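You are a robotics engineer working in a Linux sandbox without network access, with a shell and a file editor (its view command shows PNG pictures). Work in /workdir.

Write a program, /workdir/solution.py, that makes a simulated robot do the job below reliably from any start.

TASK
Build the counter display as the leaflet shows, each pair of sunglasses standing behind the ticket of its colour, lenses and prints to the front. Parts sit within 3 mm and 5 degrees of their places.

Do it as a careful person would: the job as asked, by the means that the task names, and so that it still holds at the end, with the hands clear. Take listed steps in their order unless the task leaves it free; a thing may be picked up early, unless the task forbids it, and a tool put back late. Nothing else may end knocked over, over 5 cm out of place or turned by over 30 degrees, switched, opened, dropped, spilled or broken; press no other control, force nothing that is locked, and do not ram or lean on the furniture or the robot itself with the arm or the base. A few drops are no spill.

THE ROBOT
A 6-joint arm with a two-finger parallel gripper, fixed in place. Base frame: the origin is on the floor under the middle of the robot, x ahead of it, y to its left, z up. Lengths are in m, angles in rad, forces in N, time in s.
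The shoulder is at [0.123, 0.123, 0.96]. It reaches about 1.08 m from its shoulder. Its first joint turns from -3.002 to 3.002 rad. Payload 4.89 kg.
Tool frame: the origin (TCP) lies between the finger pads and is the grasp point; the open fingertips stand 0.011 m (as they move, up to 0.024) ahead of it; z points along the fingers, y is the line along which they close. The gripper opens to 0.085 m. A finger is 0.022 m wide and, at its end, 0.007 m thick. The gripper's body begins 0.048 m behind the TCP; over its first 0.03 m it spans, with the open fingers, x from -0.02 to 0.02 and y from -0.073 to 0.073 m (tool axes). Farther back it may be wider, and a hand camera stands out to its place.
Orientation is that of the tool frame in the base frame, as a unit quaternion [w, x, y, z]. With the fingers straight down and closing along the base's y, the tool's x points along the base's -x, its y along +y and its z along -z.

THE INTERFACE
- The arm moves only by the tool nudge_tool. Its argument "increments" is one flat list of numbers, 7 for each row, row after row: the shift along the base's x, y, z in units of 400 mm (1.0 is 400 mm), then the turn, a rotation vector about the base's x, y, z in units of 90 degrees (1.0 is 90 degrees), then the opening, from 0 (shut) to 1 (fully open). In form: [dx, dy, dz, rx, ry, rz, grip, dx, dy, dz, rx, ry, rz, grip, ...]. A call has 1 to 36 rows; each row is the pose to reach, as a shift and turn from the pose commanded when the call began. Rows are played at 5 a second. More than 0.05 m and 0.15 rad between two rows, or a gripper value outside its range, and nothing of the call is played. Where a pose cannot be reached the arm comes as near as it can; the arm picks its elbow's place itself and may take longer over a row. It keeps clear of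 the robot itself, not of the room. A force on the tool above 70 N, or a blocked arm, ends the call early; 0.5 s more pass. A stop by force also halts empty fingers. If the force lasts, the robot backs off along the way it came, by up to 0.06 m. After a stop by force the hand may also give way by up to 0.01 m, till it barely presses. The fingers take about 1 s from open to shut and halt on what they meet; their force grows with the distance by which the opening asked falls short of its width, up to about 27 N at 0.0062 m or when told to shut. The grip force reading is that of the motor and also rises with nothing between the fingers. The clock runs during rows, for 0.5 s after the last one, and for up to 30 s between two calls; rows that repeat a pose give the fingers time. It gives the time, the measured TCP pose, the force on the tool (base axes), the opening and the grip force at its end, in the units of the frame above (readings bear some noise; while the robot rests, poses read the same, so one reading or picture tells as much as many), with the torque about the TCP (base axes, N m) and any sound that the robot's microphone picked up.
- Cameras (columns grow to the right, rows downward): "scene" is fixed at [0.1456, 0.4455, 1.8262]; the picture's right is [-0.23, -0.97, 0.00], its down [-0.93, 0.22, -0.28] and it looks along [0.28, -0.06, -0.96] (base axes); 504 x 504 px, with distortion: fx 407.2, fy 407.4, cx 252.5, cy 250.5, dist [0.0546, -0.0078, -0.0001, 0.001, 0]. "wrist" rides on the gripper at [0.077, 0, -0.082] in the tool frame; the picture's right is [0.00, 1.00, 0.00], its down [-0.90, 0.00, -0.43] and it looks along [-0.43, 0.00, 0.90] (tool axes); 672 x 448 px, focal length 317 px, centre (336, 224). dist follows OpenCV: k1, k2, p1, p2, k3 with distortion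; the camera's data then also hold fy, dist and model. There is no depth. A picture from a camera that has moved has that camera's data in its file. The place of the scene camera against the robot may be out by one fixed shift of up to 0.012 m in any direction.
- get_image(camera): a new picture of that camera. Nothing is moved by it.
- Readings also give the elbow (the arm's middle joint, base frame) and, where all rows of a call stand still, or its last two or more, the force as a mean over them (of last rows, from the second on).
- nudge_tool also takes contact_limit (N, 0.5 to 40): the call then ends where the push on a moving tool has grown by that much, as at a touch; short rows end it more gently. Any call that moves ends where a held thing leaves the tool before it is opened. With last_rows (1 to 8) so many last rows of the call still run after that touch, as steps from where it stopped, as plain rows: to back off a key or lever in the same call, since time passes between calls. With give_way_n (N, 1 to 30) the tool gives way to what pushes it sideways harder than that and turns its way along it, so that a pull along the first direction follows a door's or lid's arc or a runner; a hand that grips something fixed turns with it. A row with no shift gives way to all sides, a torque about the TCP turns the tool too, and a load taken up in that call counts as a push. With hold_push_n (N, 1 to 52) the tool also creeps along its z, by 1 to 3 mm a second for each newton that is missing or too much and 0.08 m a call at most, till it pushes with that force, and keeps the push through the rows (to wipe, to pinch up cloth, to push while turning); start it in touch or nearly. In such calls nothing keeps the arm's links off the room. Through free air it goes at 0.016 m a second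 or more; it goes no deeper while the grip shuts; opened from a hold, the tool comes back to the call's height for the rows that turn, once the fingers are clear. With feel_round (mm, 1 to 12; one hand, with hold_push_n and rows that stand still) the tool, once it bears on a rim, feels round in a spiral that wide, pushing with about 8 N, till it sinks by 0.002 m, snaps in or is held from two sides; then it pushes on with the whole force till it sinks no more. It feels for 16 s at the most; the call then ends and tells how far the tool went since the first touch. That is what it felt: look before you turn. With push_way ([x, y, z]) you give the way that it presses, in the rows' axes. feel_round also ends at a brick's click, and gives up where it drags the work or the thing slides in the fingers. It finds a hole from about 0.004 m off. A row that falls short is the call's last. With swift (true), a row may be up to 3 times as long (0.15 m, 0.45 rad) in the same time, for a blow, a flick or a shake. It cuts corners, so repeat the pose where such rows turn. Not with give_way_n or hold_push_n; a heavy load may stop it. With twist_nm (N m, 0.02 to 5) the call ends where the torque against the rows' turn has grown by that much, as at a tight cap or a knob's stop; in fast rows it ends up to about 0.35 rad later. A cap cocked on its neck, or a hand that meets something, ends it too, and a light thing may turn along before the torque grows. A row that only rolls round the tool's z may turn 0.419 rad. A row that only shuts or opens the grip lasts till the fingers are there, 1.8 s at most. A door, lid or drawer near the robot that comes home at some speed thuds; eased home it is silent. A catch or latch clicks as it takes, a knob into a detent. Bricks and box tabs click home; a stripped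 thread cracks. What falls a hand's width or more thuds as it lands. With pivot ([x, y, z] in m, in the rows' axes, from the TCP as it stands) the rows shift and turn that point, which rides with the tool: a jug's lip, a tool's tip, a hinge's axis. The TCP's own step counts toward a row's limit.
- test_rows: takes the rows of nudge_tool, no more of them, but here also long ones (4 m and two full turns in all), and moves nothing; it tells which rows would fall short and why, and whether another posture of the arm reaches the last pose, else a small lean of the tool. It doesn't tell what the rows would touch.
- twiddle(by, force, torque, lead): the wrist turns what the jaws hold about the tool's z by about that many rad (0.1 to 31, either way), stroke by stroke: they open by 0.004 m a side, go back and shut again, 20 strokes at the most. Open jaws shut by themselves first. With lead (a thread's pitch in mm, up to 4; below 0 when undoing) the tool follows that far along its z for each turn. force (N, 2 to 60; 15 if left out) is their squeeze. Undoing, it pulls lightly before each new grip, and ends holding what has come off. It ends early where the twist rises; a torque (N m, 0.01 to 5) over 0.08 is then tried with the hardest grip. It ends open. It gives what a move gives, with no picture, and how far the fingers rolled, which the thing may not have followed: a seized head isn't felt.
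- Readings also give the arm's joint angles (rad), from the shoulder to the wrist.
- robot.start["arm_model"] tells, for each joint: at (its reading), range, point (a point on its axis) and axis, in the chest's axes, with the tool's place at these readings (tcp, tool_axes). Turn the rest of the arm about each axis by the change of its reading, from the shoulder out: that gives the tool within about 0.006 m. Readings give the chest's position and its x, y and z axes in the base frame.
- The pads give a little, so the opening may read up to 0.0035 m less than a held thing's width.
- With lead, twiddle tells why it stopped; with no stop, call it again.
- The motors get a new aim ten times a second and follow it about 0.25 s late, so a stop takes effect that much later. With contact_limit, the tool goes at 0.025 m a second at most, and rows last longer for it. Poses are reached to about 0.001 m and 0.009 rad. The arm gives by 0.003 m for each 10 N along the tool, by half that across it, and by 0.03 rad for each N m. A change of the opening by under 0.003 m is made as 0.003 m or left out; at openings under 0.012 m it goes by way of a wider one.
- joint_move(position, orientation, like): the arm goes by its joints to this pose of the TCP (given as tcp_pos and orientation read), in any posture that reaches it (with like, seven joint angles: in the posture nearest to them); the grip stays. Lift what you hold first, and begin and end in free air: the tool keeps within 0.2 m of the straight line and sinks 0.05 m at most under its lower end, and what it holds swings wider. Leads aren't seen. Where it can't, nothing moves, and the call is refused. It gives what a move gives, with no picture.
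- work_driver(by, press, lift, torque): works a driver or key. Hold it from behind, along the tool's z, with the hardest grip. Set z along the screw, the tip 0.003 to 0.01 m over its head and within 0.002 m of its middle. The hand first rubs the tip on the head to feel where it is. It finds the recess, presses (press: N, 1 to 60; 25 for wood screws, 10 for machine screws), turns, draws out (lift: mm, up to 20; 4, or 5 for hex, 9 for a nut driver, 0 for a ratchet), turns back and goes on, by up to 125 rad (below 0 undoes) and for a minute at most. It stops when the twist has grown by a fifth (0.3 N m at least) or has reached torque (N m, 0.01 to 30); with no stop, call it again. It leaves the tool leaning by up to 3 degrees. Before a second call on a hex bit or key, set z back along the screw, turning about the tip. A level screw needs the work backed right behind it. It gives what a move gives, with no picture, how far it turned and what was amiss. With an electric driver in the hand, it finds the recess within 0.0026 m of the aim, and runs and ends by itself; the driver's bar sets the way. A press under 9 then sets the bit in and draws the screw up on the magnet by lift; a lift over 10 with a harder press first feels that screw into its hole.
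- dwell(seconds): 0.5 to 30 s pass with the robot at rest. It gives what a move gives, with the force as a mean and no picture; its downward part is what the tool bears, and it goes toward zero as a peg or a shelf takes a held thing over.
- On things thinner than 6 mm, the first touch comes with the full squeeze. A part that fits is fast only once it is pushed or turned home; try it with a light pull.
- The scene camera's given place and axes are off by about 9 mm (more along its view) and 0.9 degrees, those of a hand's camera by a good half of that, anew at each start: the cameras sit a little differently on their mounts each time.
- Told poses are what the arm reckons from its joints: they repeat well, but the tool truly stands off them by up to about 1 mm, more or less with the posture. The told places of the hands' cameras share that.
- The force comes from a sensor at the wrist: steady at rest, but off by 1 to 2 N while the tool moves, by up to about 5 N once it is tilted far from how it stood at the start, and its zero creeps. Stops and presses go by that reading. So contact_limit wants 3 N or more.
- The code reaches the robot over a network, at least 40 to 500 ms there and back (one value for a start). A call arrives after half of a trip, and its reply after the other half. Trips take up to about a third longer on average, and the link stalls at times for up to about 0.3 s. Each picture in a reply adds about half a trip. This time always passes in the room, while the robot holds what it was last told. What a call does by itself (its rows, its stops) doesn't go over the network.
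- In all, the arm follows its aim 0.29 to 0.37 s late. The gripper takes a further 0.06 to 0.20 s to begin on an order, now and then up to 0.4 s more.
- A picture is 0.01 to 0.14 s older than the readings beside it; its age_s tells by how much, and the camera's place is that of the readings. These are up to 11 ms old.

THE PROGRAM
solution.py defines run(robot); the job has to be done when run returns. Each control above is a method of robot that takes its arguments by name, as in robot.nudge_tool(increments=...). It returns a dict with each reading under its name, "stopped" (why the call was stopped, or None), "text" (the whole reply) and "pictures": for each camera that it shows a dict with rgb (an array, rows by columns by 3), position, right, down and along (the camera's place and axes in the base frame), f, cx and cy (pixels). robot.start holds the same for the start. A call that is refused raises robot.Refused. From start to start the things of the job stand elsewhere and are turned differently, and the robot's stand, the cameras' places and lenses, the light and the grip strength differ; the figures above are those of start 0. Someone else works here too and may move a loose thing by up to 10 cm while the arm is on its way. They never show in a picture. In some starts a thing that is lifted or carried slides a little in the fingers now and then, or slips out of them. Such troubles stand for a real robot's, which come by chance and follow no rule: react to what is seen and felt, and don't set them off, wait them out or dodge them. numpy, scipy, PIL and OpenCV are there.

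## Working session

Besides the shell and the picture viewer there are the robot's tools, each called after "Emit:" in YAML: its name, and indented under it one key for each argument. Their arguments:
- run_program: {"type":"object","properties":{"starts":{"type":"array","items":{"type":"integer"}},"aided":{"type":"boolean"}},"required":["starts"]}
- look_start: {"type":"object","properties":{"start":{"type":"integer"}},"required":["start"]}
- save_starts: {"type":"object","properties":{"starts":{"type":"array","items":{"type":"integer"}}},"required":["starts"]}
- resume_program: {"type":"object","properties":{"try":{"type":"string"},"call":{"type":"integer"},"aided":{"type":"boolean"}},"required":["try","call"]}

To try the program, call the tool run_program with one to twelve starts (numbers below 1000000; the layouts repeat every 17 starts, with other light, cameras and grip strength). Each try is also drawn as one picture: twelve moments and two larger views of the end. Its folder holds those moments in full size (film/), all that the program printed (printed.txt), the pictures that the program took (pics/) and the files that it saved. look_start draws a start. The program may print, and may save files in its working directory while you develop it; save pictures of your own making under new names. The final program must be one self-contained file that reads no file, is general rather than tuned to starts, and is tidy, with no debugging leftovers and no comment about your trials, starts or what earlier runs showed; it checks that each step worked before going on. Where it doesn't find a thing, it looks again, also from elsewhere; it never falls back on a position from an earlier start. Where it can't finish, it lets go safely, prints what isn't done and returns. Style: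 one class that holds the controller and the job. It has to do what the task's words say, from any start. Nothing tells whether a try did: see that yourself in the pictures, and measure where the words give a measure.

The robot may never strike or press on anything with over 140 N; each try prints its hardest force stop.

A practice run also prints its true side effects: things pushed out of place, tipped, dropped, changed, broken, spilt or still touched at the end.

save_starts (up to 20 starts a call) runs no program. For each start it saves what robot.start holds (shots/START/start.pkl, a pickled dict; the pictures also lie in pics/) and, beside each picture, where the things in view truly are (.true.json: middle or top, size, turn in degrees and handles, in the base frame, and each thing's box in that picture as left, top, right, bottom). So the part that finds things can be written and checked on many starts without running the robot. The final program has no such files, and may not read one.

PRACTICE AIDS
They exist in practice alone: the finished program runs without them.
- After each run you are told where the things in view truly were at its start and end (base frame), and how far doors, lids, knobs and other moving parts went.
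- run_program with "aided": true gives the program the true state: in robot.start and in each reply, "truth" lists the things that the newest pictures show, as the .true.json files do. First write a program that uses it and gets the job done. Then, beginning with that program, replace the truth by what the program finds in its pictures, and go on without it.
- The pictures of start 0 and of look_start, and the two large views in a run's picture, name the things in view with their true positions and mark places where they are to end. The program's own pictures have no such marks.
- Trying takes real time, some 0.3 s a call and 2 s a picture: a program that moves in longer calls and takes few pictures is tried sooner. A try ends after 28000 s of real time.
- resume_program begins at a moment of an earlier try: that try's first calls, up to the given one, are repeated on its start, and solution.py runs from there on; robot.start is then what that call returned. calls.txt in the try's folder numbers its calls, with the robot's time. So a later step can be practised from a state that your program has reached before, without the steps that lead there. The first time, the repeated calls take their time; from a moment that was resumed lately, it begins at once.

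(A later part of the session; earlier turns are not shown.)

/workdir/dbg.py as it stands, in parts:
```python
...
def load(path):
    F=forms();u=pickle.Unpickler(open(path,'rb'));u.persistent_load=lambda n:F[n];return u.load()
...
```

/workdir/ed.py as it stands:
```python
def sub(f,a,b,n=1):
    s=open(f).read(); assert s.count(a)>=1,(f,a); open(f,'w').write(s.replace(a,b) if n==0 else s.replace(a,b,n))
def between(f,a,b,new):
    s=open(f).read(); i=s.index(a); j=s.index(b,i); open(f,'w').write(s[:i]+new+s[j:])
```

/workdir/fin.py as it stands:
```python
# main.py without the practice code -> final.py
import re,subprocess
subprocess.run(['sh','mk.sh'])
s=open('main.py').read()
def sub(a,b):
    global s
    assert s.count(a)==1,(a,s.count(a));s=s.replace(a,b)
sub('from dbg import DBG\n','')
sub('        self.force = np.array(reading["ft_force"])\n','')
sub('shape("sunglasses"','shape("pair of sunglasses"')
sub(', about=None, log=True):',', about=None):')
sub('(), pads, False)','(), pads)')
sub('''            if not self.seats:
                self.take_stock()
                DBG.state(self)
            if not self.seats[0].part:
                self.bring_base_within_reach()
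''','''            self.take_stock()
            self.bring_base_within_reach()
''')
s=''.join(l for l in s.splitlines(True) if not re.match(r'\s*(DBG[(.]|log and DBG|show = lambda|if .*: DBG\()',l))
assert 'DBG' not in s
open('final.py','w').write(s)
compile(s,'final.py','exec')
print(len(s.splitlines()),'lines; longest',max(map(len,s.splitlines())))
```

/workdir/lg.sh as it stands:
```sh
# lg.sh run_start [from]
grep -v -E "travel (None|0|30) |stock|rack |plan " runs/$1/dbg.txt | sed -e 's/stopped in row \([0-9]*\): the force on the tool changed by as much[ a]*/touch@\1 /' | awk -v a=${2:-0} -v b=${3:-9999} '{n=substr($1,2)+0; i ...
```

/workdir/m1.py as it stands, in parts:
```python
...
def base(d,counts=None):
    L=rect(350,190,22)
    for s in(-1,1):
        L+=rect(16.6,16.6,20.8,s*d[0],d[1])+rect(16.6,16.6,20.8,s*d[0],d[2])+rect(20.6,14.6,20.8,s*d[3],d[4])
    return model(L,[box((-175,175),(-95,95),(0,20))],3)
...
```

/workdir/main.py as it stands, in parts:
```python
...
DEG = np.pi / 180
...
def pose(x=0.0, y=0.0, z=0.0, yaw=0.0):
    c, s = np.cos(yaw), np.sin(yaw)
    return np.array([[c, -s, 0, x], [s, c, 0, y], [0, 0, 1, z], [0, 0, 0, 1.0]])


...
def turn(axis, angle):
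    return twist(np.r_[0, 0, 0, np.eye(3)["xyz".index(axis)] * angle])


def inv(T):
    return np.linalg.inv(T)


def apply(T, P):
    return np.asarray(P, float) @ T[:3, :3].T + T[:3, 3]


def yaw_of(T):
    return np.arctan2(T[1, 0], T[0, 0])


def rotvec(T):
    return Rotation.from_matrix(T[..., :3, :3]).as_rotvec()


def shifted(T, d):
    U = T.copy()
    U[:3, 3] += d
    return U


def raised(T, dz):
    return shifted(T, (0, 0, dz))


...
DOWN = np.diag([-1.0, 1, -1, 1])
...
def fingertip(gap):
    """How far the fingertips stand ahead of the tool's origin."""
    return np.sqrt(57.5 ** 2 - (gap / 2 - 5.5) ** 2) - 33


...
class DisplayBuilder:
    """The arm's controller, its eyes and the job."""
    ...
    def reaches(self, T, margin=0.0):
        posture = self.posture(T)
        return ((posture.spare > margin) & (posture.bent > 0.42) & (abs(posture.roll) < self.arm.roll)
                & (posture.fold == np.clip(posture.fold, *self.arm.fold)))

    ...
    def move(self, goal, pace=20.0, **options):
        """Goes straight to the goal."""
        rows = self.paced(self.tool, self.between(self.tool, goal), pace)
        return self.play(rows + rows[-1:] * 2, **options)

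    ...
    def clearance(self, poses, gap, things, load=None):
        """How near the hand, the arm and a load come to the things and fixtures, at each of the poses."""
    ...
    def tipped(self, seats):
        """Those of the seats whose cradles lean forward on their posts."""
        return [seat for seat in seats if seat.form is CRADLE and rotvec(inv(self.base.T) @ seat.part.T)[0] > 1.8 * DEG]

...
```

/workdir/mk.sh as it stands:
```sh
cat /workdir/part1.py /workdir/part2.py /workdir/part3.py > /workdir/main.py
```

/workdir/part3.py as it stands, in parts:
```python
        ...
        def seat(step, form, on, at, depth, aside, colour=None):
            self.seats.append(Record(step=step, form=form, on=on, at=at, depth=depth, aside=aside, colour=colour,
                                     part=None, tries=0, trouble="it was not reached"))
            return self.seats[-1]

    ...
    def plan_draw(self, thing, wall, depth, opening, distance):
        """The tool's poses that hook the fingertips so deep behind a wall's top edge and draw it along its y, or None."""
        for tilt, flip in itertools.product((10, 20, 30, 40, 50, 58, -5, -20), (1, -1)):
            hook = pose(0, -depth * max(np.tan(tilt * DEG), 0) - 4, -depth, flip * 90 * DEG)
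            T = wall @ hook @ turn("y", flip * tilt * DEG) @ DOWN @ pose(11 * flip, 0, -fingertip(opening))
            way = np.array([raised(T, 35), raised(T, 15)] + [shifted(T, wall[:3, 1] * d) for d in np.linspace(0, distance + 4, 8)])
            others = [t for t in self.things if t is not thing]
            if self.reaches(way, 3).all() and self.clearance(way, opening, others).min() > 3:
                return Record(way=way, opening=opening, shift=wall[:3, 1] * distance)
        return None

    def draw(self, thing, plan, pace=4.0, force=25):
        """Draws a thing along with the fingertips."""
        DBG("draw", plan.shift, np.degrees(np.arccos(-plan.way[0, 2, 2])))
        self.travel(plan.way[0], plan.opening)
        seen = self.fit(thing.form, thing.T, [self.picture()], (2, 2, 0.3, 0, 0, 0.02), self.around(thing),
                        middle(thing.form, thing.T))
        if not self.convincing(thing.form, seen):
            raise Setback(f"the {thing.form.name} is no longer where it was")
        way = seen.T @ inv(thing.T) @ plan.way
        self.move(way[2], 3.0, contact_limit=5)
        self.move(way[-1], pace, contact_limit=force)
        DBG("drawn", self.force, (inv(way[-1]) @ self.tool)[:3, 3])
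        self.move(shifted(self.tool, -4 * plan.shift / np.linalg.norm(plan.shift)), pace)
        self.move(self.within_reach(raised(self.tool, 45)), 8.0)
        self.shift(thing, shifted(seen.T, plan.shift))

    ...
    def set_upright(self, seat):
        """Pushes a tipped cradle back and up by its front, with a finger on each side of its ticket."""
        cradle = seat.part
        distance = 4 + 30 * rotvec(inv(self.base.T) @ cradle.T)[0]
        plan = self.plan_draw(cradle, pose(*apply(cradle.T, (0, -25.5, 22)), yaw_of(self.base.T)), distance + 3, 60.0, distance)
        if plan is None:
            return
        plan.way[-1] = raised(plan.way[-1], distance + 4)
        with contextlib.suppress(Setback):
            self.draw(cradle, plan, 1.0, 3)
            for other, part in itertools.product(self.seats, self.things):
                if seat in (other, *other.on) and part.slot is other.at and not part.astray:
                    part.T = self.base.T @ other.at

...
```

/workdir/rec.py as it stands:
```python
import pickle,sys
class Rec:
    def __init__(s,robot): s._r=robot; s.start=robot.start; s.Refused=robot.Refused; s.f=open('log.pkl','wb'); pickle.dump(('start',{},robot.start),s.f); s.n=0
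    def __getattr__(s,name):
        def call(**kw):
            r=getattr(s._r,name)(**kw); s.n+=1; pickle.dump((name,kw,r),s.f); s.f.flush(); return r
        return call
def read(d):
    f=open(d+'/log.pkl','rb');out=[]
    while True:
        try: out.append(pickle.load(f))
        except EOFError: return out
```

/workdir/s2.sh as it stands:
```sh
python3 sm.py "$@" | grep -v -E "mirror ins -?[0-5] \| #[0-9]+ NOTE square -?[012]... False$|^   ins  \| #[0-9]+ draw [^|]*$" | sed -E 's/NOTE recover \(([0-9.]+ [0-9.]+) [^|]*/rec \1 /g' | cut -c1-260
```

```bash
cd /workdir && cat resume.txt && python3 - <<'E'
import rec,numpy as np
def show(d,lo,hi,ats):
    last={}
    for n,(name,kw,res) in enumerate(rec.read(d)):
        if not lo<=n<=hi: continue
        tr=res.get('truth') or []
        if isinstance(tr,dict): tr=tr.get('things',[])
        for t in tr:
            c=np.array(t['centre'])*1000
            for k,at in enumerate(ats):
                if np.linalg.norm(c[:2]-at)<28:
                    s=str([t['centre'],t['yaw'],t['tilt']])
                    if last.get((k,t['name']))!=s: print(n,k,t['name'],s)
                    last[k,t['name']]=s
show('runs/071_start152',0,40,[(544,582),(619,414)])
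print()
show('runs/061_start152',545,570,[(544,582),(619,414)])
E
sh lg.sh 071_start152 7 31 | grep -v placed
```

```text
[dict(state='061_start152/state545'),dict(state='062_start161/state588'),dict(state='060_start135/state601')]
0 1 short post [[0.622, 0.418, 0.769], 137.0, 2]
0 1 display cradle [[0.617, 0.413, 0.793], -43.0, 2]
0 1 yellow ticket [[0.603, 0.399, 0.808], -43.0, 2]
0 1 yellow sunglasses [[0.62, 0.417, 0.822], -45.0, 2]
0 0 tall post [[0.548, 0.587, 0.794], -43.0, 0]
0 0 display cradle [[0.543, 0.583, 0.843], -43.0, 3]
0 0 pink ticket [[0.529, 0.568, 0.858], -43.0, 3]
0 0 pink sunglasses [[0.547, 0.586, 0.872], -45.0, 3]
11 1 short post [[0.623, 0.419, 0.769], 137.0, 3]
11 1 display cradle [[0.62, 0.416, 0.794], -43.0, 4]
11 1 yellow ticket [[0.608, 0.403, 0.811], -43.0, 4]
11 1 yellow sunglasses [[0.625, 0.423, 0.822], -44.0, 4]
12 1 short post [[0.622, 0.418, 0.769], 137.0, 0]
12 1 display cradle [[0.618, 0.413, 0.793], -43.0, 5]
12 1 yellow ticket [[0.604, 0.398, 0.807], -43.0, 5]
12 1 yellow sunglasses [[0.62, 0.417, 0.822], -44.0, 5]
17 0 tall post [[0.549, 0.588, 0.794], -43.0, 3]
17 0 display cradle [[0.547, 0.587, 0.843], -43.0, 3]
17 0 pink ticket [[0.534, 0.573, 0.86], -43.0, 3]
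17 0 pink sunglasses [[0.552, 0.592, 0.872], -44.0, 3]
18 0 tall post [[0.548, 0.587, 0.794], -43.0, 1]
18 0 display cradle [[0.544, 0.584, 0.843], -43.0, 1]
18 0 pink ticket [[0.531, 0.57, 0.859], -43.0, 1]
18 0 pink sunglasses [[0.549, 0.589, 0.872], -44.0, 1]
19 0 tall post [[0.548, 0.587, 0.794], -43.0, 0]
19 0 display cradle [[0.543, 0.582, 0.843], -43.0, 5]
19 0 pink ticket [[0.528, 0.567, 0.857], -43.0, 5]
19 0 pink sunglasses [[0.545, 0.585, 0.872], -44.0, 5]
29 1 short post [[0.623, 0.419, 0.769], 137.0, 4]
29 1 display cradle [[0.621, 0.416, 0.794], -43.0, 5]
29 1 yellow ticket [[0.609, 0.403, 0.812], -43.0, 5]
29 1 yellow sunglasses [[0.627, 0.424, 0.822], -44.0, 5]
30 1 short post [[0.623, 0.418, 0.769], 137.0, 0]
30 1 display cradle [[0.619, 0.414, 0.793], -43.0, 0]
30 1 yellow ticket [[0.606, 0.4, 0.809], -43.0, 0]
30 1 yellow sunglasses [[0.623, 0.42, 0.822], -44.0, 0]
31 1 yellow ticket [[0.605, 0.4, 0.809], -43.0, 0]

545 1 short post [[0.622, 0.418, 0.769], 137.0, 2]
545 1 display cradle [[0.617, 0.413, 0.793], -43.0, 2]
545 1 yellow ticket [[0.603, 0.399, 0.808], -43.0, 2]
545 1 yellow sunglasses [[0.62, 0.417, 0.822], -45.0, 2]
545 0 tall post [[0.548, 0.587, 0.794], -43.0, 0]
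545 0 display cradle [[0.543, 0.583, 0.843], -43.0, 3]
545 0 pink ticket [[0.529, 0.568, 0.858], -43.0, 3]
545 0 pink sunglasses [[0.547, 0.586, 0.872], -45.0, 3]
555 1 short post [[0.623, 0.419, 0.769], 137.0, 1]
555 1 display cradle [[0.62, 0.415, 0.793], -43.0, 1]
555 1 yellow ticket [[0.606, 0.402, 0.81], -43.0, 1]
555 1 yellow sunglasses [[0.624, 0.421, 0.822], -44.0, 1]
556 1 short post [[0.623, 0.418, 0.769], 137.0, 0]
556 1 display cradle [[0.619, 0.414, 0.793], -43.0, 0]
556 1 yellow ticket [[0.605, 0.4, 0.809], -43.0, 0]
556 1 yellow sunglasses [[0.622, 0.42, 0.822], -44.0, 0]
561 0 tall post [[0.548, 0.587, 0.794], -43.0, 1]
561 0 display cradle [[0.545, 0.584, 0.843], -44.0, 1]
561 0 pink ticket [[0.531, 0.57, 0.859], -44.0, 1]
561 0 pink sunglasses [[0.549, 0.589, 0.872], -45.0, 1]
562 0 tall post [[0.548, 0.587, 0.794], -43.0, 0]
562 0 display cradle [[0.544, 0.583, 0.843], -44.0, 0]
562 0 pink ticket [[0.53, 0.569, 0.859], -44.0, 0]
562 0 pink sunglasses [[0.548, 0.587, 0.872], -45.0, 0]
#7 base 0.83 505 [0.47 0.11 -0.17] -0.07
#7 draw [3.66 3.89 0.00] 5.00
#11 drawn [-0.50 -0.60 0.60] [0.65 0.11 0.45]
#13 draw [3.61 3.84 0.00] 5.00
#17 drawn [-0.30 -1.10 0.00] [-0.51 0.35 0.12]
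#25 base 0.85 506 [0.03 -0.00 0.03] 0.07
#25 NOTE final cradle None [-85.0 10.0]
#25 draw [3.52 3.75 0.00] 5.00
#29 drawn [-2.10 -1.60 0.10] [0.20 -0.64 0.23]
```

```bash
cd /workdir && python3 viz.py runs/071_start152 1 2 5: 9: 15: 23: 27: 35:
```

```text
(no output)
```

View /workdir/v/a.png

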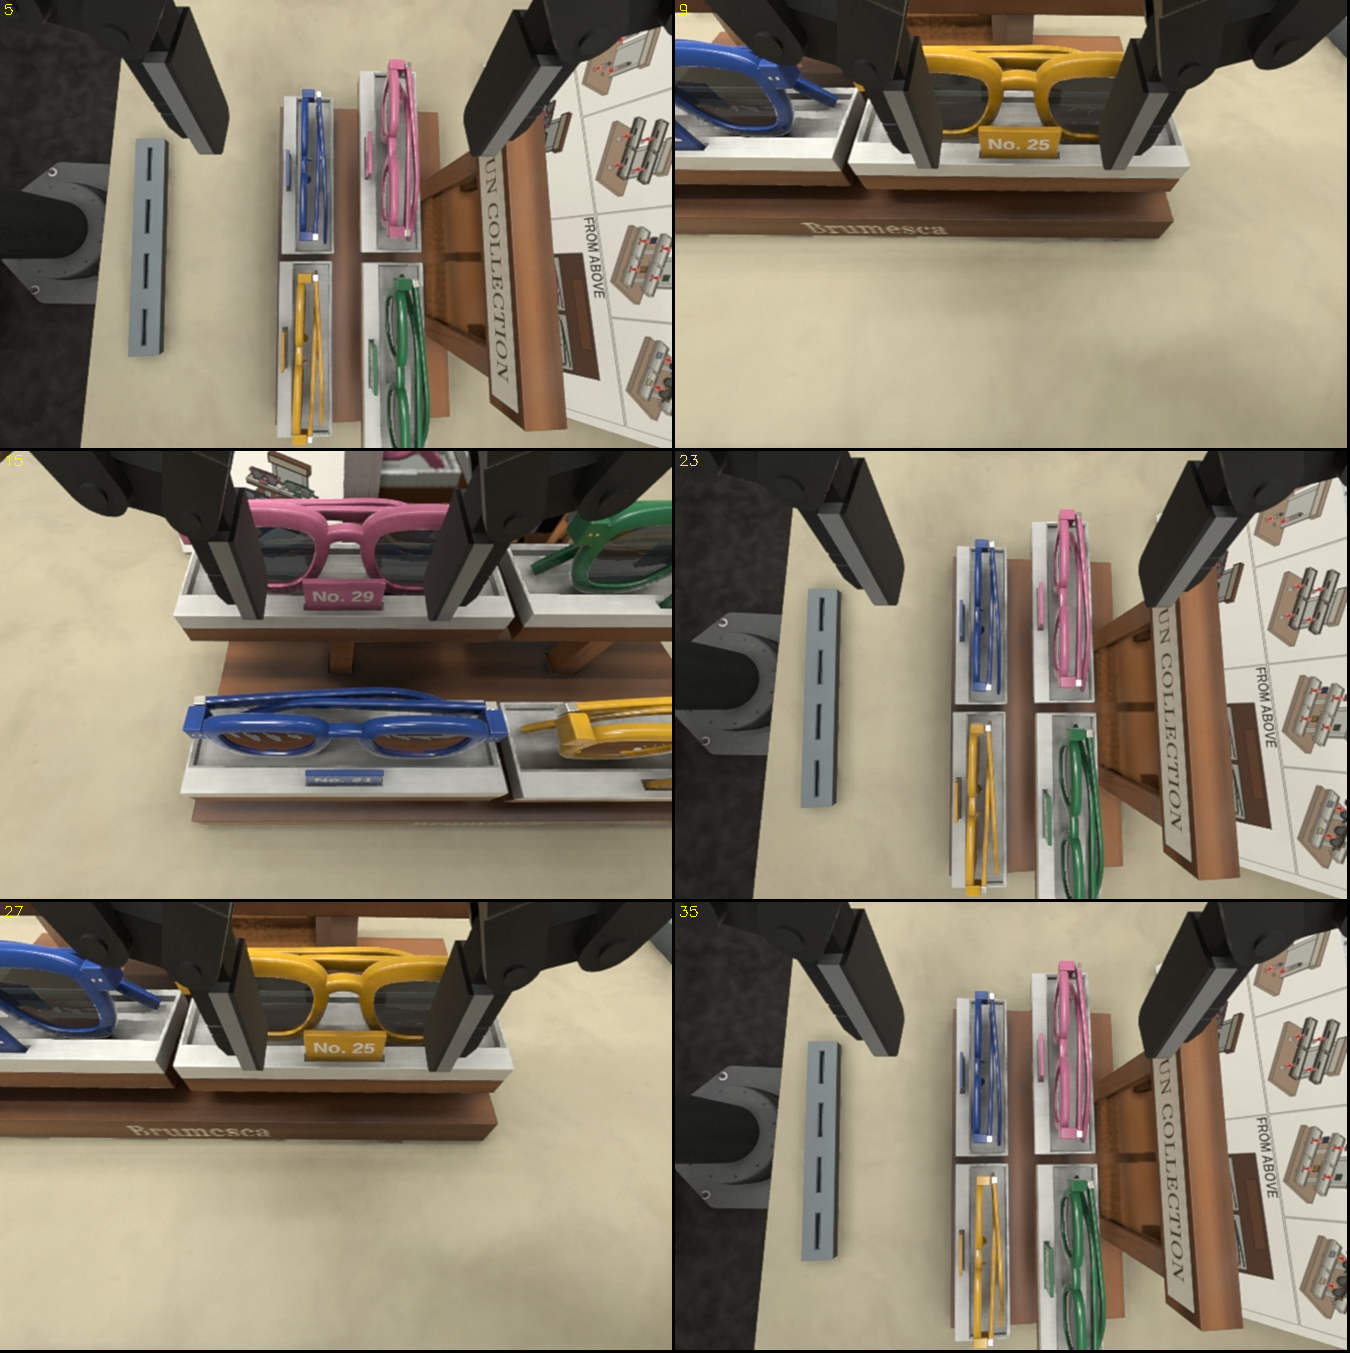

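```bash
cd /workdir && python3 - <<'E'
from ed import sub
sub('part3.py','''        """Pushes a tipped cradle back and up by its front, with a finger on each side of its ticket."""
        cradle = seat.part
        distance = 4 + 30 * rotvec(inv(self.base.T) @ cradle.T)[0]
        plan = self.plan_draw(cradle, pose(*apply(cradle.T, (0, -25.5, 22)), yaw_of(self.base.T)), distance + 3, 60.0, distance)
        if plan is None:
            return
        plan.way[-1] = raised(plan.way[-1], distance + 4)
''','''        """Pushes a tipped cradle back by its front, with a finger on each side of its ticket; one that leans far also up."""
        cradle = seat.part
        more = 30 * np.clip(rotvec(inv(self.base.T) @ cradle.T)[0] - 3.3 * DEG, 0, 6 * DEG)
        plan = self.plan_draw(cradle, pose(*apply(cradle.T, (0, -25.5, 22)), yaw_of(self.base.T)), 6, 60.0, 3.5 + more)
        if plan is None:
            return
        plan.way[-1] = raised(plan.way[-1], 3 * more)
''')
sub('part3.py','''        self.move(shifted(self.tool, -4 * plan.shift / np.linalg.norm(plan.shift)), pace)
''','''        back = (way[2] - way[-1])[:3, 3]
        self.move(shifted(self.tool, 4 * back / np.linalg.norm(back[:2])), pace)
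''')
E
sh mk.sh; ls runs/071_start152/state*; tail -1 runs/071_start152/calls.txt; echo "[dict(state='067_start159/state252'),dict(state='071_start152/state49')]" > resume.txt; cat > ser.py <<'E'
import sys,rec,numpy as np
d,lo,hi=sys.argv[1],int(sys.argv[2]),int(sys.argv[3]);at=np.array(sys.argv[4:6],float);last={}
for n,(name,kw,res) in enumerate(rec.read('runs/'+d)):
    if not lo<=n<=hi: continue
    tr=res.get('truth') or []
    if isinstance(tr,dict): tr=tr.get('things',[])
    for t in tr:
        if np.linalg.norm(np.array(t['centre'][:2])*1000-at)<28 and ('cradle' in t['name'] or 'post' in t['name']):
            s=str([t['centre'],t['yaw'],t['tilt']])
            if last.get(t['name'])!=s: print(n,t['name'],s)
            last[t['name']]=s
E
```

```text
runs/071_start152/state.pkl
runs/071_start152/state1.pkl
runs/071_start152/state19.pkl
runs/071_start152/state31.pkl
runs/071_start152/state37.pkl
runs/071_start152/state43.pkl
runs/071_start152/state49.pkl
600 1505.5 s get_image
```

Emit:
resume_program:
  try: "067_start159"
  call: 598
  aided: true

```text
start 159: the program ran to its end; ended at 1448 s after 155 calls; force stops 0; side effects: none; picture: runs/073_start159/film.png
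truly, at the start (base frame, m): display base middle [0.561, 0.522, 0.751], turned -45.0 degrees; short post middle [0.647, 0.299, 0.763], turned -81.0 degrees; display cradle middle [0.217, 0.601, 0.751], turned 127.0 degrees; blue ticket middle [0.462, 0.322, 0.757], turned -50.0 degrees; blue sunglasses middle [0.779, 0.276, 0.764], turned -53.0 degrees; short post middle [0.683, 0.12, 0.763], turned -121.0 degrees; display cradle middle [0.282, 0.663, 0.751], turned -44.0 degrees; yellow ticket middle [0.424, 0.368, 0.757], turned -50.0 degrees; yellow sunglasses middle [0.828, 0.355, 0.764], turned -51.0 degrees; tall post middle [0.835, 0.144, 0.794], turned -40.0 degrees; display cradle middle [0.36, 0.717, 0.751], turned -51.0 degrees; pink ticket middle [0.386, 0.414, 0.757], turned -50.0 degrees; pink sunglasses middle [0.608, 0.189, 0.764], turned 98.0 degrees; tall post middle [0.867, 0.182, 0.794], turned -40.0 degrees; display cradle middle [0.556, 0.862, 0.751], turned -162.0 degrees; green ticket middle [0.501, 0.276, 0.757], turned -50.0 degrees
truly, at the end (base frame, m): display base middle [0.561, 0.522, 0.751], turned -45.0 degrees; display cradle middle [0.508, 0.589, 0.843], turned -45.0 degrees; blue ticket middle [0.444, 0.524, 0.809], turned -45.0 degrees; blue sunglasses middle [0.462, 0.544, 0.822], turned -46.0 degrees; display cradle middle [0.578, 0.417, 0.793], turned -44.0 degrees; yellow ticket middle [0.565, 0.403, 0.809], turned -44.0 degrees; yellow sunglasses middle [0.582, 0.421, 0.822], turned -45.0 degrees; tall post middle [0.513, 0.593, 0.794], turned -45.0 degrees; display cradle middle [0.458, 0.538, 0.793], turned -45.0 degrees; pink ticket middle [0.494, 0.576, 0.859], turned -45.0 degrees; pink sunglasses middle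 [0.513, 0.594, 0.872], turned -45.0 degrees; tall post middle [0.633, 0.473, 0.794], turned 45.0 degrees; display cradle middle [0.63, 0.469, 0.843], turned -45.0 degrees; green ticket middle [0.616, 0.455, 0.859], turned -45.0 degrees; green sunglasses middle [0.633, 0.474, 0.872], turned -45.0 degrees; grooved upright middle [0.56, 0.627, 0.829], turned 135.0 degrees
```

Emit:
resume_program:
  try: "071_start152"
  call: 594
  aided: true

```text
start 152: the program ran to its end; ended at 1634 s after 43 calls; force stops 0; side effects: none; picture: runs/074_start152/film.png
truly, at the start (base frame, m): display base middle [0.599, 0.517, 0.751], turned -43.0 degrees; short post middle [0.571, 0.264, 0.763], turned 147.0 degrees; display cradle middle [0.177, 0.605, 0.751], turned -56.0 degrees; blue ticket middle [0.446, 0.334, 0.757], turned -42.0 degrees; blue sunglasses middle [0.782, 0.287, 0.764], turned -32.0 degrees; short post middle [0.96, 0.367, 0.763], turned 149.0 degrees; display cradle middle [0.284, 0.625, 0.751], turned -39.0 degrees; yellow ticket middle [0.401, 0.374, 0.757], turned -42.0 degrees; yellow sunglasses middle [0.879, 0.436, 0.764], turned -51.0 degrees; tall post middle [0.894, 0.21, 0.794], turned -42.0 degrees; display cradle middle [0.341, 0.713, 0.751], turned -37.0 degrees; pink ticket middle [0.357, 0.414, 0.757], turned -42.0 degrees; pink sunglasses middle [0.614, 0.149, 0.764], turned -52.0 degrees; tall post middle [0.927, 0.247, 0.794], turned -42.0 degrees; display cradle middle [0.458, 0.778, 0.751], turned 124.0 degrees; green ticket middle [0.491, 0.294, 0.757], turned -42.0 degrees
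truly, at the end (base frame, m): display base middle [0.599, 0.517, 0.751], turned -43.0 degrees; display cradle middle [0.668, 0.466, 0.843], turned -44.0 degrees; blue ticket middle [0.481, 0.516, 0.809], turned -43.0 degrees; blue sunglasses middle [0.499, 0.535, 0.822], turned -44.0 degrees; display cradle middle [0.619, 0.414, 0.793], turned -43.0 degrees; yellow ticket middle [0.605, 0.4, 0.809], turned -43.0 degrees; yellow sunglasses middle [0.623, 0.42, 0.822], turned -44.0 degrees; tall post middle [0.548, 0.587, 0.794], turned -43.0 degrees; display cradle middle [0.543, 0.582, 0.843], turned -43.0 degrees; pink ticket middle [0.528, 0.567, 0.857], turned -43.0 degrees; pink sunglasses middle [0.545, 0.585, 0.872], turned -44.0 degrees; tall post middle [0.672, 0.47, 0.794], turned 47.0 degrees; display cradle middle [0.495, 0.53, 0.793], turned -43.0 degrees; green ticket middle [0.655, 0.452, 0.859], turned -44.0 degrees; green sunglasses middle [0.673, 0.47, 0.872], turned -44.0 degrees; grooved upright middle [0.595, 0.622, 0.829], turned -43.0 degrees
Not done: step 6, cradle: the cradle does not sit right.
```

```bash
cd /workdir && sh s2.sh 073 | head; python3 ser.py 073_start159 0 40 456 536; sh s2.sh 074 | head;  python3 ser.py 074_start152 0 60 544 582; sh lg.sh 074_start152 0 60 | grep -E "draw|cradle|move|NOTE" | cut -c1-130
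```

```text
== 073_start159 
   ins  | #7 NOTE final cradle None [-85.0 -62.0] | #7 draw [3.66 3.67 0.00] 10.00
  #45 sunglasses yellow ins 3 | #71 placed sunglasses 1241 (0.80 0.52 [-0.69 2.03 0.21] [-0.42 -0.06 -1.78]) (0.80 0.51 [-0.67 2.06 0.27] [-0.31 0.08 -1.77]) | #71 SETBACK the sunglasses does not sit right
  truth n=17 bad=0 
0 display cradle [[0.456, 0.536, 0.793], -45.0, 7]
11 display cradle [[0.458, 0.538, 0.793], -45.0, 1]
12 display cradle [[0.458, 0.538, 0.793], -45.0, 0]
== 074_start152 Not done: step 6, cradle: the cradle does not sit right.
   ins  | #7 NOTE final cradle None [-85.0 10.0] | #13 NOTE final cradle None [-85.0 10.0] | #19 NOTE final cradle None [-85.0 10.0] | #25 NOTE final cradle None [-85.0 10.0] | #25 draw [2.40 2.55 0.00] 5.00 | #37 NOTE final cradle None [-85.0 10.0] | #43 NOTE
  truth n=17 bad=3 display cradle [-0. -1.  0.] yaw0 tilt5; pink ticket [-1. -2. -2.] yaw0 tilt5; pink sunglasses [-1. -3.  0.] yaw-1 tilt5
0 tall post [[0.548, 0.587, 0.794], -43.0, 0]
0 display cradle [[0.543, 0.582, 0.843], -43.0, 5]
#7 placed cradle 1493 (0.84 0.71 [-0.02 0.59 0.37] [0.57 0.22 0.02]) (0.84 0.71 [-0.02 0.59 0.37] [0.57 0.22 0.02])
#7 placed cradle 1608 (0.81 0.69 [-0.36 0.50 0.32] [0.66 0.01 0.10]) (0.81 0.69 [-0.36 0.50 0.32] [0.66 0.01 0.10])
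#7 placed cradle 1760 (0.81 0.68 [-0.53 -0.10 1.64] [8.38 0.16 -0.03]) (0.81 0.68 [-0.53 -0.10 1.64] [8.38 0.16 -0.03])
#7 NOTE final cradle None [-85.0 10.0]
#7 placed cradle 1519 (0.78 0.69 [0.09 0.31 0.60] [1.53 -0.04 -0.09]) (0.78 0.69 [0.09 0.31 0.60] [1.53 -0.04 -0.09])
#13 placed cradle 1496 (0.84 0.70 [0.25 0.53 0.59] [0.58 0.21 0.02]) (0.84 0.70 [0.25 0.53 0.59] [0.58 0.21 0.02])
#13 placed cradle 1598 (0.86 0.69 [-0.05 0.48 0.48] [0.51 -0.01 0.12]) (0.86 0.69 [-0.05 0.48 0.48] [0.51 -0.01 0.12])
#13 placed cradle 1752 (0.82 0.68 [-0.37 -0.15 1.70] [8.18 0.16 0.03]) (0.82 0.68 [-0.37 -0.15 1.70] [8.18 0.16 0.03])
#13 NOTE final cradle None [-85.0 10.0]
#13 placed cradle 1503 (0.75 0.69 [0.34 0.40 0.66] [1.40 -0.09 -0.14]) (0.75 0.69 [0.34 0.40 0.66] [1.40 -0.09 -0.14])
#19 placed cradle 1494 (0.87 0.70 [0.27 0.48 0.53] [0.50 0.15 -0.07]) (0.87 0.70 [0.27 0.48 0.53] [0.50 0.15 -0.07])
#19 placed cradle 1591 (0.83 0.69 [-0.05 0.48 0.19] [0.58 -0.07 0.06]) (0.83 0.69 [-0.05 0.48 0.19] [0.58 -0.07 0.06])
#19 placed cradle 1745 (0.79 0.68 [-0.28 -0.00 1.59] [8.39 0.16 -0.04]) (0.79 0.68 [-0.28 -0.00 1.59] [8.39 0.16 -0.04])
#19 NOTE final cradle None [-85.0 10.0]
#19 placed cradle 1507 (0.75 0.69 [0.46 0.37 0.64] [1.70 -0.12 -0.21]) (0.75 0.69 [0.46 0.37 0.64] [1.70 -0.12 -0.21])
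#25 placed cradle 1499 (0.84 0.70 [0.16 0.49 0.46] [0.47 0.12 -0.04]) (0.84 0.70 [0.16 0.49 0.46] [0.47 0.12 -0.04])
#25 placed cradle 1599 (0.84 0.70 [-0.04 0.49 0.20] [0.69 -0.09 0.07]) (0.84 0.70 [-0.04 0.49 0.20] [0.69 -0.09 0.07])
#25 placed cradle 1756 (0.80 0.68 [-0.37 -0.01 1.58] [8.46 0.15 -0.03]) (0.80 0.68 [-0.37 -0.01 1.58] [8.46 0.15 -0.03])
#25 NOTE final cradle None [-85.0 10.0]
#25 placed cradle 1507 (0.76 0.69 [0.35 0.42 0.76] [1.86 -0.09 -0.12]) (0.76 0.69 [0.35 0.42 0.76] [1.86 -0.09 -0.12])
#25 draw [2.40 2.55 0.00] 5.00
#29 drawn [-0.80 -0.40 0.00] [0.07 0.22 0.28]
#37 placed cradle 1488 (0.84 0.71 [0.04 0.62 0.22] [0.40 0.21 -0.01]) (0.84 0.71 [0.04 0.62 0.22] [0.40 0.21 -0.01])
#37 placed cradle 1599 (0.85 0.69 [-0.15 0.50 0.15] [0.76 -0.03 0.07]) (0.85 0.69 [-0.15 0.50 0.15] [0.76 -0.03 0.07])
#37 placed cradle 1751 (0.81 0.68 [-0.62 0.01 1.54] [8.45 0.13 -0.06]) (0.81 0.68 [-0.62 0.01 1.54] [8.45 0.13 -0.06])
#37 NOTE final cradle None [-85.0 10.0]
#37 placed cradle 1500 (0.78 0.68 [0.12 0.43 0.12] [0.44 -0.07 -0.39]) (0.78 0.68 [0.12 0.43 0.12] [0.44 -0.07 -0.39])
#43 placed cradle 1495 (0.85 0.70 [0.07 0.76 0.56] [0.67 0.25 -0.01]) (0.85 0.70 [0.07 0.76 0.56] [0.67 0.25 -0.01])
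#43 placed cradle 1597 (0.83 0.68 [-0.08 0.48 0.64] [0.84 0.05 0.05]) (0.83 0.68 [-0.08 0.48 0.64] [0.84 0.05 0.05])
#43 placed cradle 1732 (0.77 0.67 [-0.44 -0.05 1.76] [8.34 0.14 -0.07]) (0.77 0.67 [-0.44 -0.05 1.76] [8.34 0.14 -0.07])
#43 NOTE final cradle None [-85.0 10.0]
#43 placed cradle 1526 (0.75 0.68 [0.27 0.30 0.52] [0.90 -0.05 -0.63]) (0.74 0.68 [0.33 0.60 1.17] [2.69 -0.06 -0.55])
```

```bash
cd /workdir && cat > c152.py <<'E'
import main,dbg,numpy as np
from main import *
np.set_printoptions(suppress=True,precision=1,linewidth=200)
c=DisplayBuilder.__new__(DisplayBuilder);vars(c).update(dbg.load('runs/071_start152/state49.pkl'))
seat=c.tipped(c.seats)[0];cr=seat.part
wall=pose(*apply(cr.T,(0,-25.5,22)),yaw_of(c.base.T));print((inv(c.base.T)@wall)[:3,3])
for depth in (6,4):
  for tilt in (10,20,-5,-20,0):
    for flip in (1,-1):
        hook = pose(0, -depth * max(np.tan(tilt * DEG), 0) - 4, -depth, flip * 90 * DEG)
        T = wall @ hook @ turn("y", flip * tilt * DEG) @ DOWN @ pose(11 * flip, 0, -fingertip(60))
        way = np.array([raised(T, 35), raised(T, 15)] + [shifted(T, wall[:3, 1] * d) for d in np.linspace(0, 6.1 + 4, 8)])
        r=[(c.clearance(way,60,[t]).min(),t.form.name,t.colour) for t in c.things if t is not cr]
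        print(depth,tilt,flip,c.reaches(way,3).all(),[(round(float(a),1),b,d) for a,b,d in sorted(r,key=lambda x:x[0])[:3]])
E
python3 c152.py
```

```text
[-85.4 -17.  112.1]
6 10 1 True [(-7.9, 'sunglasses', 'pink'), (10.6, 'sunglasses', 'blue'), (11.3, 'ticket', 'pink')]
6 10 -1 False [(-20.7, 'header', None), (-7.9, 'sunglasses', 'pink'), (6.3, 'upright', None)]
6 20 1 True [(-10.9, 'sunglasses', 'pink'), (7.8, 'header', None), (11.3, 'ticket', 'pink')]
6 20 -1 False [(-35.5, 'header', None), (-10.9, 'sunglasses', 'pink'), (-8.3, 'upright', None)]
6 -5 1 True [(2.3, 'sunglasses', 'pink'), (5.5, 'sunglasses', 'blue'), (11.3, 'ticket', 'pink')]
6 -5 -1 False [(2.3, 'sunglasses', 'pink'), (2.8, 'header', None), (5.5, 'sunglasses', 'blue')]
6 -20 1 True [(-0.1, 'sunglasses', 'blue'), (11.3, 'ticket', 'pink'), (13.1, 'sunglasses', 'pink')]
6 -20 -1 False [(-0.1, 'sunglasses', 'blue'), (11.3, 'ticket', 'pink'), (13.1, 'sunglasses', 'pink')]
6 0 1 True [(-1.9, 'sunglasses', 'pink'), (7.4, 'sunglasses', 'blue'), (11.3, 'ticket', 'pink')]
6 0 -1 False [(-3.8, 'header', None), (-1.9, 'sunglasses', 'pink'), (7.4, 'sunglasses', 'blue')]
4 10 1 True [(-5.9, 'sunglasses', 'pink'), (11.3, 'ticket', 'pink'), (12.6, 'sunglasses', 'blue')]
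4 10 -1 False [(-18.7, 'header', None), (-5.9, 'sunglasses', 'pink'), (8.3, 'upright', None)]
4 20 1 True [(-11.0, 'sunglasses', 'pink'), (7.8, 'header', None), (11.3, 'ticket', 'pink')]
4 20 -1 False [(-33.4, 'header', None), (-11.0, 'sunglasses', 'pink'), (-6.2, 'upright', None)]
4 -5 1 True [(2.1, 'sunglasses', 'pink'), (7.5, 'sunglasses', 'blue'), (11.3, 'ticket', 'pink')]
4 -5 -1 False [(2.1, 'sunglasses', 'pink'), (4.8, 'header', None), (7.5, 'sunglasses', 'blue')]
4 -20 1 True [(1.9, 'sunglasses', 'blue'), (11.3, 'ticket', 'pink'), (12.8, 'sunglasses', 'pink')]
4 -20 -1 False [(1.9, 'sunglasses', 'blue'), (11.3, 'ticket', 'pink'), (12.8, 'sunglasses', 'pink')]
4 0 1 True [(-1.9, 'sunglasses', 'pink'), (9.4, 'sunglasses', 'blue'), (11.3, 'ticket', 'pink')]
4 0 -1 False [(-1.9, 'sunglasses', 'pink'), (-1.8, 'header', None), (9.4, 'sunglasses', 'blue')]
```

```bash
cd /workdir && python3 - <<'E'
from ed import sub
sub('part3.py','(10, 20, 30, 40, 50, 58, -5, -20)','(10, 20, 30, 40, 50, 58, -5, -9, -13, -20)')
E
sh mk.sh
```

```text
(no output)
```

Emit:
resume_program:
  try: "071_start152"
  call: 594
  aided: true

```text
start 152: the program ran to its end; ended at 1648 s after 49 calls; force stops 0; side effects: none; picture: runs/075_start152/film.png
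truly, at the start (base frame, m): display base middle [0.599, 0.517, 0.751], turned -43.0 degrees; short post middle [0.571, 0.264, 0.763], turned 147.0 degrees; display cradle middle [0.177, 0.605, 0.751], turned -56.0 degrees; blue ticket middle [0.446, 0.334, 0.757], turned -42.0 degrees; blue sunglasses middle [0.782, 0.287, 0.764], turned -32.0 degrees; short post middle [0.96, 0.367, 0.763], turned 149.0 degrees; display cradle middle [0.284, 0.625, 0.751], turned -39.0 degrees; yellow ticket middle [0.401, 0.374, 0.757], turned -42.0 degrees; yellow sunglasses middle [0.879, 0.436, 0.764], turned -51.0 degrees; tall post middle [0.894, 0.21, 0.794], turned -42.0 degrees; display cradle middle [0.341, 0.713, 0.751], turned -37.0 degrees; pink ticket middle [0.357, 0.414, 0.757], turned -42.0 degrees; pink sunglasses middle [0.614, 0.149, 0.764], turned -52.0 degrees; tall post middle [0.927, 0.247, 0.794], turned -42.0 degrees; display cradle middle [0.458, 0.778, 0.751], turned 124.0 degrees; green ticket middle [0.491, 0.294, 0.757], turned -42.0 degrees
truly, at the end (base frame, m): display base middle [0.599, 0.517, 0.751], turned -43.0 degrees; display cradle middle [0.668, 0.466, 0.843], turned -43.0 degrees; blue ticket middle [0.481, 0.516, 0.809], turned -43.0 degrees; blue sunglasses middle [0.499, 0.535, 0.822], turned -44.0 degrees; display cradle middle [0.619, 0.414, 0.793], turned -43.0 degrees; yellow ticket middle [0.605, 0.4, 0.809], turned -43.0 degrees; yellow sunglasses middle [0.623, 0.42, 0.822], turned -44.0 degrees; tall post middle [0.548, 0.587, 0.794], turned -43.0 degrees; display cradle middle [0.544, 0.583, 0.843], turned -43.0 degrees; pink ticket middle [0.53, 0.569, 0.859], turned -43.0 degrees; pink sunglasses middle [0.548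, 0.587, 0.872], turned -44.0 degrees; tall post middle [0.672, 0.47, 0.794], turned 47.0 degrees; display cradle middle [0.495, 0.53, 0.793], turned -43.0 degrees; green ticket middle [0.655, 0.452, 0.859], turned -43.0 degrees; green sunglasses middle [0.672, 0.47, 0.872], turned -43.0 degrees; grooved upright middle [0.595, 0.622, 0.829], turned -43.0 degrees
```

```bash
cd /workdir && sh s2.sh 075 | head;  python3 ser.py 075_start152 0 60 544 582; cp resume_staged2.txt resume.txt
```

```text
== 075_start152 
   ins  | #7 NOTE final cradle None [-85.0 10.0] | #7 draw [4.21 4.49 0.00] 9.00 | #19 NOTE final cradle None [-85.0 10.0] | #19 draw [4.02 4.28 0.00] 9.00 | #37 draw [2.40 2.55 0.00] 5.00
  truth n=17 bad=0 
0 tall post [[0.548, 0.587, 0.794], -43.0, 0]
0 display cradle [[0.543, 0.582, 0.843], -43.0, 5]
11 tall post [[0.549, 0.588, 0.794], -43.0, 3]
11 display cradle [[0.547, 0.586, 0.843], -43.0, 3]
12 tall post [[0.548, 0.587, 0.794], -43.0, 1]
12 display cradle [[0.545, 0.584, 0.843], -43.0, 1]
13 tall post [[0.548, 0.587, 0.794], -43.0, 0]
13 display cradle [[0.543, 0.582, 0.843], -43.0, 5]
23 tall post [[0.549, 0.588, 0.794], -43.0, 2]
23 display cradle [[0.546, 0.586, 0.843], -43.0, 2]
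24 tall post [[0.548, 0.587, 0.794], -43.0, 0]
24 display cradle [[0.544, 0.583, 0.843], -43.0, 0]
```

Emit:
resume_program:
  try: "062_start159"
  call: 346
  aided: true

```text
start 159: the program ran to its end; ended at 1349 s after 299 calls; force stops 0; side effects: none; picture: runs/076_start159/film.png
truly, at the start (base frame, m): display base middle [0.561, 0.522, 0.751], turned -45.0 degrees; short post middle [0.647, 0.299, 0.763], turned -81.0 degrees; display cradle middle [0.217, 0.601, 0.751], turned 127.0 degrees; blue ticket middle [0.462, 0.322, 0.757], turned -50.0 degrees; blue sunglasses middle [0.779, 0.276, 0.764], turned -53.0 degrees; short post middle [0.683, 0.12, 0.763], turned -121.0 degrees; display cradle middle [0.282, 0.663, 0.751], turned -44.0 degrees; yellow ticket middle [0.424, 0.368, 0.757], turned -50.0 degrees; yellow sunglasses middle [0.828, 0.355, 0.764], turned -51.0 degrees; tall post middle [0.835, 0.144, 0.794], turned -40.0 degrees; display cradle middle [0.36, 0.717, 0.751], turned -51.0 degrees; pink ticket middle [0.386, 0.414, 0.757], turned -50.0 degrees; pink sunglasses middle [0.608, 0.189, 0.764], turned 98.0 degrees; tall post middle [0.867, 0.182, 0.794], turned -40.0 degrees; display cradle middle [0.556, 0.862, 0.751], turned -162.0 degrees; green ticket middle [0.501, 0.276, 0.757], turned -50.0 degrees
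truly, at the end (base frame, m): display base middle [0.561, 0.522, 0.751], turned -45.0 degrees; display cradle middle [0.508, 0.589, 0.843], turned -45.0 degrees; blue ticket middle [0.444, 0.523, 0.809], turned -45.0 degrees; blue sunglasses middle [0.779, 0.276, 0.764], turned -53.0 degrees; display cradle middle [0.578, 0.417, 0.793], turned -44.0 degrees; yellow ticket middle [0.564, 0.404, 0.809], turned -44.0 degrees; yellow sunglasses middle [0.828, 0.355, 0.764], turned -51.0 degrees; tall post middle [0.513, 0.593, 0.794], turned -45.0 degrees; display cradle middle [0.458, 0.537, 0.793], turned -45.0 degrees; pink ticket middle [0.481, 0.564, 0.774], turned -45.0 degrees; pink sunglasses middle [0.608, 0.189, 0.764], turned 98.0 degrees; tall post middle [0.633, 0.473, 0.794], turned 45.0 degrees; display cradle middle [0.63, 0.469, 0.843], turned -45.0 degrees; green ticket middle [0.616, 0.456, 0.859], turned -45.0 degrees; green sunglasses middle [0.727, 0.232, 0.764], turned -43.0 degrees; grooved upright middle [0.56, 0.627, 0.829], turned 135.0 degrees
```

Emit:
resume_program:
  try: "062_start155"
  call: 347
  aided: true

```text
start 155: the program ran to its end; ended at 1569 s after 326 calls; force stops 0; side effects: none; picture: runs/077_start155/film.png
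truly, at the start (base frame, m): display base middle [0.573, 0.646, 0.751], turned -40.0 degrees; short post middle [0.87, 0.245, 0.763], turned -169.0 degrees; display cradle middle [0.149, 0.735, 0.751], turned -44.0 degrees; blue ticket middle [0.396, 0.455, 0.757], turned -38.0 degrees; blue sunglasses middle [0.737, 0.419, 0.764], turned -48.0 degrees; short post middle [0.823, 0.164, 0.763], turned -64.0 degrees; display cradle middle [0.26, 0.738, 0.751], turned -38.0 degrees; yellow ticket middle [0.348, 0.491, 0.757], turned -38.0 degrees; yellow sunglasses middle [0.824, 0.503, 0.764], turned -51.0 degrees; tall post middle [0.768, 0.272, 0.794], turned -44.0 degrees; display cradle middle [0.33, 0.826, 0.751], turned -63.0 degrees; pink ticket middle [0.301, 0.528, 0.757], turned -38.0 degrees; pink sunglasses middle [0.577, 0.272, 0.764], turned -75.0 degrees; tall post middle [0.803, 0.308, 0.794], turned -44.0 degrees; display cradle middle [0.428, 0.945, 0.751], turned 35.0 degrees; green ticket middle [0.443, 0.418, 0.757], turned -38.0 degrees
truly, at the end (base frame, m): display base middle [0.545, 0.613, 0.751], turned -40.0 degrees; display cradle middle [0.57, 0.511, 0.793], turned -40.0 degrees; blue ticket middle [0.427, 0.605, 0.809], turned -40.0 degrees; blue sunglasses middle [0.737, 0.419, 0.764], turned -48.0 degrees; display cradle middle [0.617, 0.566, 0.843], turned -40.0 degrees; yellow ticket middle [0.557, 0.496, 0.809], turned -40.0 degrees; yellow sunglasses middle [0.824, 0.503, 0.764], turned -51.0 degrees; tall post middle [0.49, 0.679, 0.794], turned -40.0 degrees; display cradle middle [0.44, 0.62, 0.793], turned -40.0 degrees; pink ticket middle [0.473, 0.66, 0.859], turned -40.0 degrees; pink sunglasses middle [0.577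, 0.272, 0.764], turned -75.0 degrees; tall post middle [0.62, 0.57, 0.794], turned -130.0 degrees; display cradle middle [0.486, 0.675, 0.843], turned -40.0 degrees; green ticket middle [0.604, 0.551, 0.859], turned -41.0 degrees; green sunglasses middle [0.68, 0.351, 0.764], turned -50.0 degrees; grooved upright middle [0.535, 0.718, 0.829], turned 140.0 degrees
```

```bash
cd /workdir && for r in 076 077; do sh s2.sh $r | head -30; done
```

```text
== 076_start159 
  #1 ticket blue ins  | #16 NOTE staged travel | #16 SETBACK the ticket left the fingers
  #16 ticket blue ins  | #23 rec 0.88 0.47 | #29 rec 0.84 0.48 | #31 NOTE stand up 10.9 [0.00 0.00 1.00] [-158.2 -172.5] [[0.00 0.00 -1
  #45 ticket blue ins 6 | #52 rec 0.82 0.51 
  #79 ticket yellow ins  | #94 NOTE staged travel | #94 SETBACK the ticket left the fingers
  #94 ticket yellow ins  | #101 rec 0.91 0.50 | #107 rec 0.87 0.49 | #109 NOTE stand up 11.9 [0.00 0.00 1.00] [81.8 -142.5] [[0.00 0.00 -1.
  #123 ticket yellow ins 6 | #130 rec 0.82 0.54 
  #154 ticket pink ins  | #169 NOTE staged travel | #169 SETBACK the ticket left the fingers
  #169 ticket pink ins  | #176 rec 0.95 0.55 | #182 rec 0.85 0.64 | #186 SETBACK no way was found to stand the ticket up
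  #252 ticket green ins  | #264 NOTE staged lift | #264 SETBACK the ticket left the fingers
  #264 ticket green ins 6 | #271 rec 0.80 0.58 
  truth n=17 bad=5 blue sunglasses [243.  36. -58.] yaw-8 tilt0; yellow sunglasses [ 222.   55. -108.] yaw-6 tilt0; pink sunglasses [ 184. -146.  -58.] yaw143 tilt0
== 077_start155 
  #1 ticket blue ins  | #16 NOTE staged travel | #16 SETBACK the ticket left the fingers
  #44 ticket blue ins  | #51 rec 0.90 0.58 | #57 rec 0.92 0.62 | #59 NOTE stand up 15.2 [0.00 0.00 1.00] [-230.1 -218.9] [[0.00 0.83 -0
  #76 ticket blue ins  | #83 rec 0.92 0.53 | #95 SETBACK the ticket left the fingers
  #95 ticket blue ins 6 | #102 rec 0.88 0.56 
  #125 ticket yellow ins  | #140 NOTE staged travel | #140 SETBACK the ticket left the fingers
  #140 ticket yellow ins  | #147 rec 0.83 0.54 | #153 rec 0.79 0.58 | #155 NOTE stand up 17.9 [0.00 -1.00 -0.00] [-291.0 -207.0] [[0.00 1.00
  #198 ticket yellow ins 7 | #205 rec 0.82 0.59 
  #234 ticket pink ins  | #249 NOTE staged travel | #249 SETBACK the ticket left the fingers
  #249 ticket pink ins 7 | #256 rec 0.77 0.55 
  #282 ticket green ins  | #294 NOTE staged lift | #294 SETBACK the ticket left the fingers
  #294 ticket green ins 6 | #301 rec 0.93 0.56 
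  truth n=15 bad=3 blue sunglasses [187.  31. -58.] yaw-8 tilt0; yellow sunglasses [ 199.   79. -108.] yaw-11 tilt0; pink sunglasses [ 159. -185.  -58.] yaw-35 tilt0
```

```bash
cd /workdir && rm resume.txt && cp part3.py p3_v19.py && python3 fin.py && python3 lint.py
```

```text
2115 lines; longest 132
never called run
never called __init__
fields never read {'eps', 'maxiter'} set()
```

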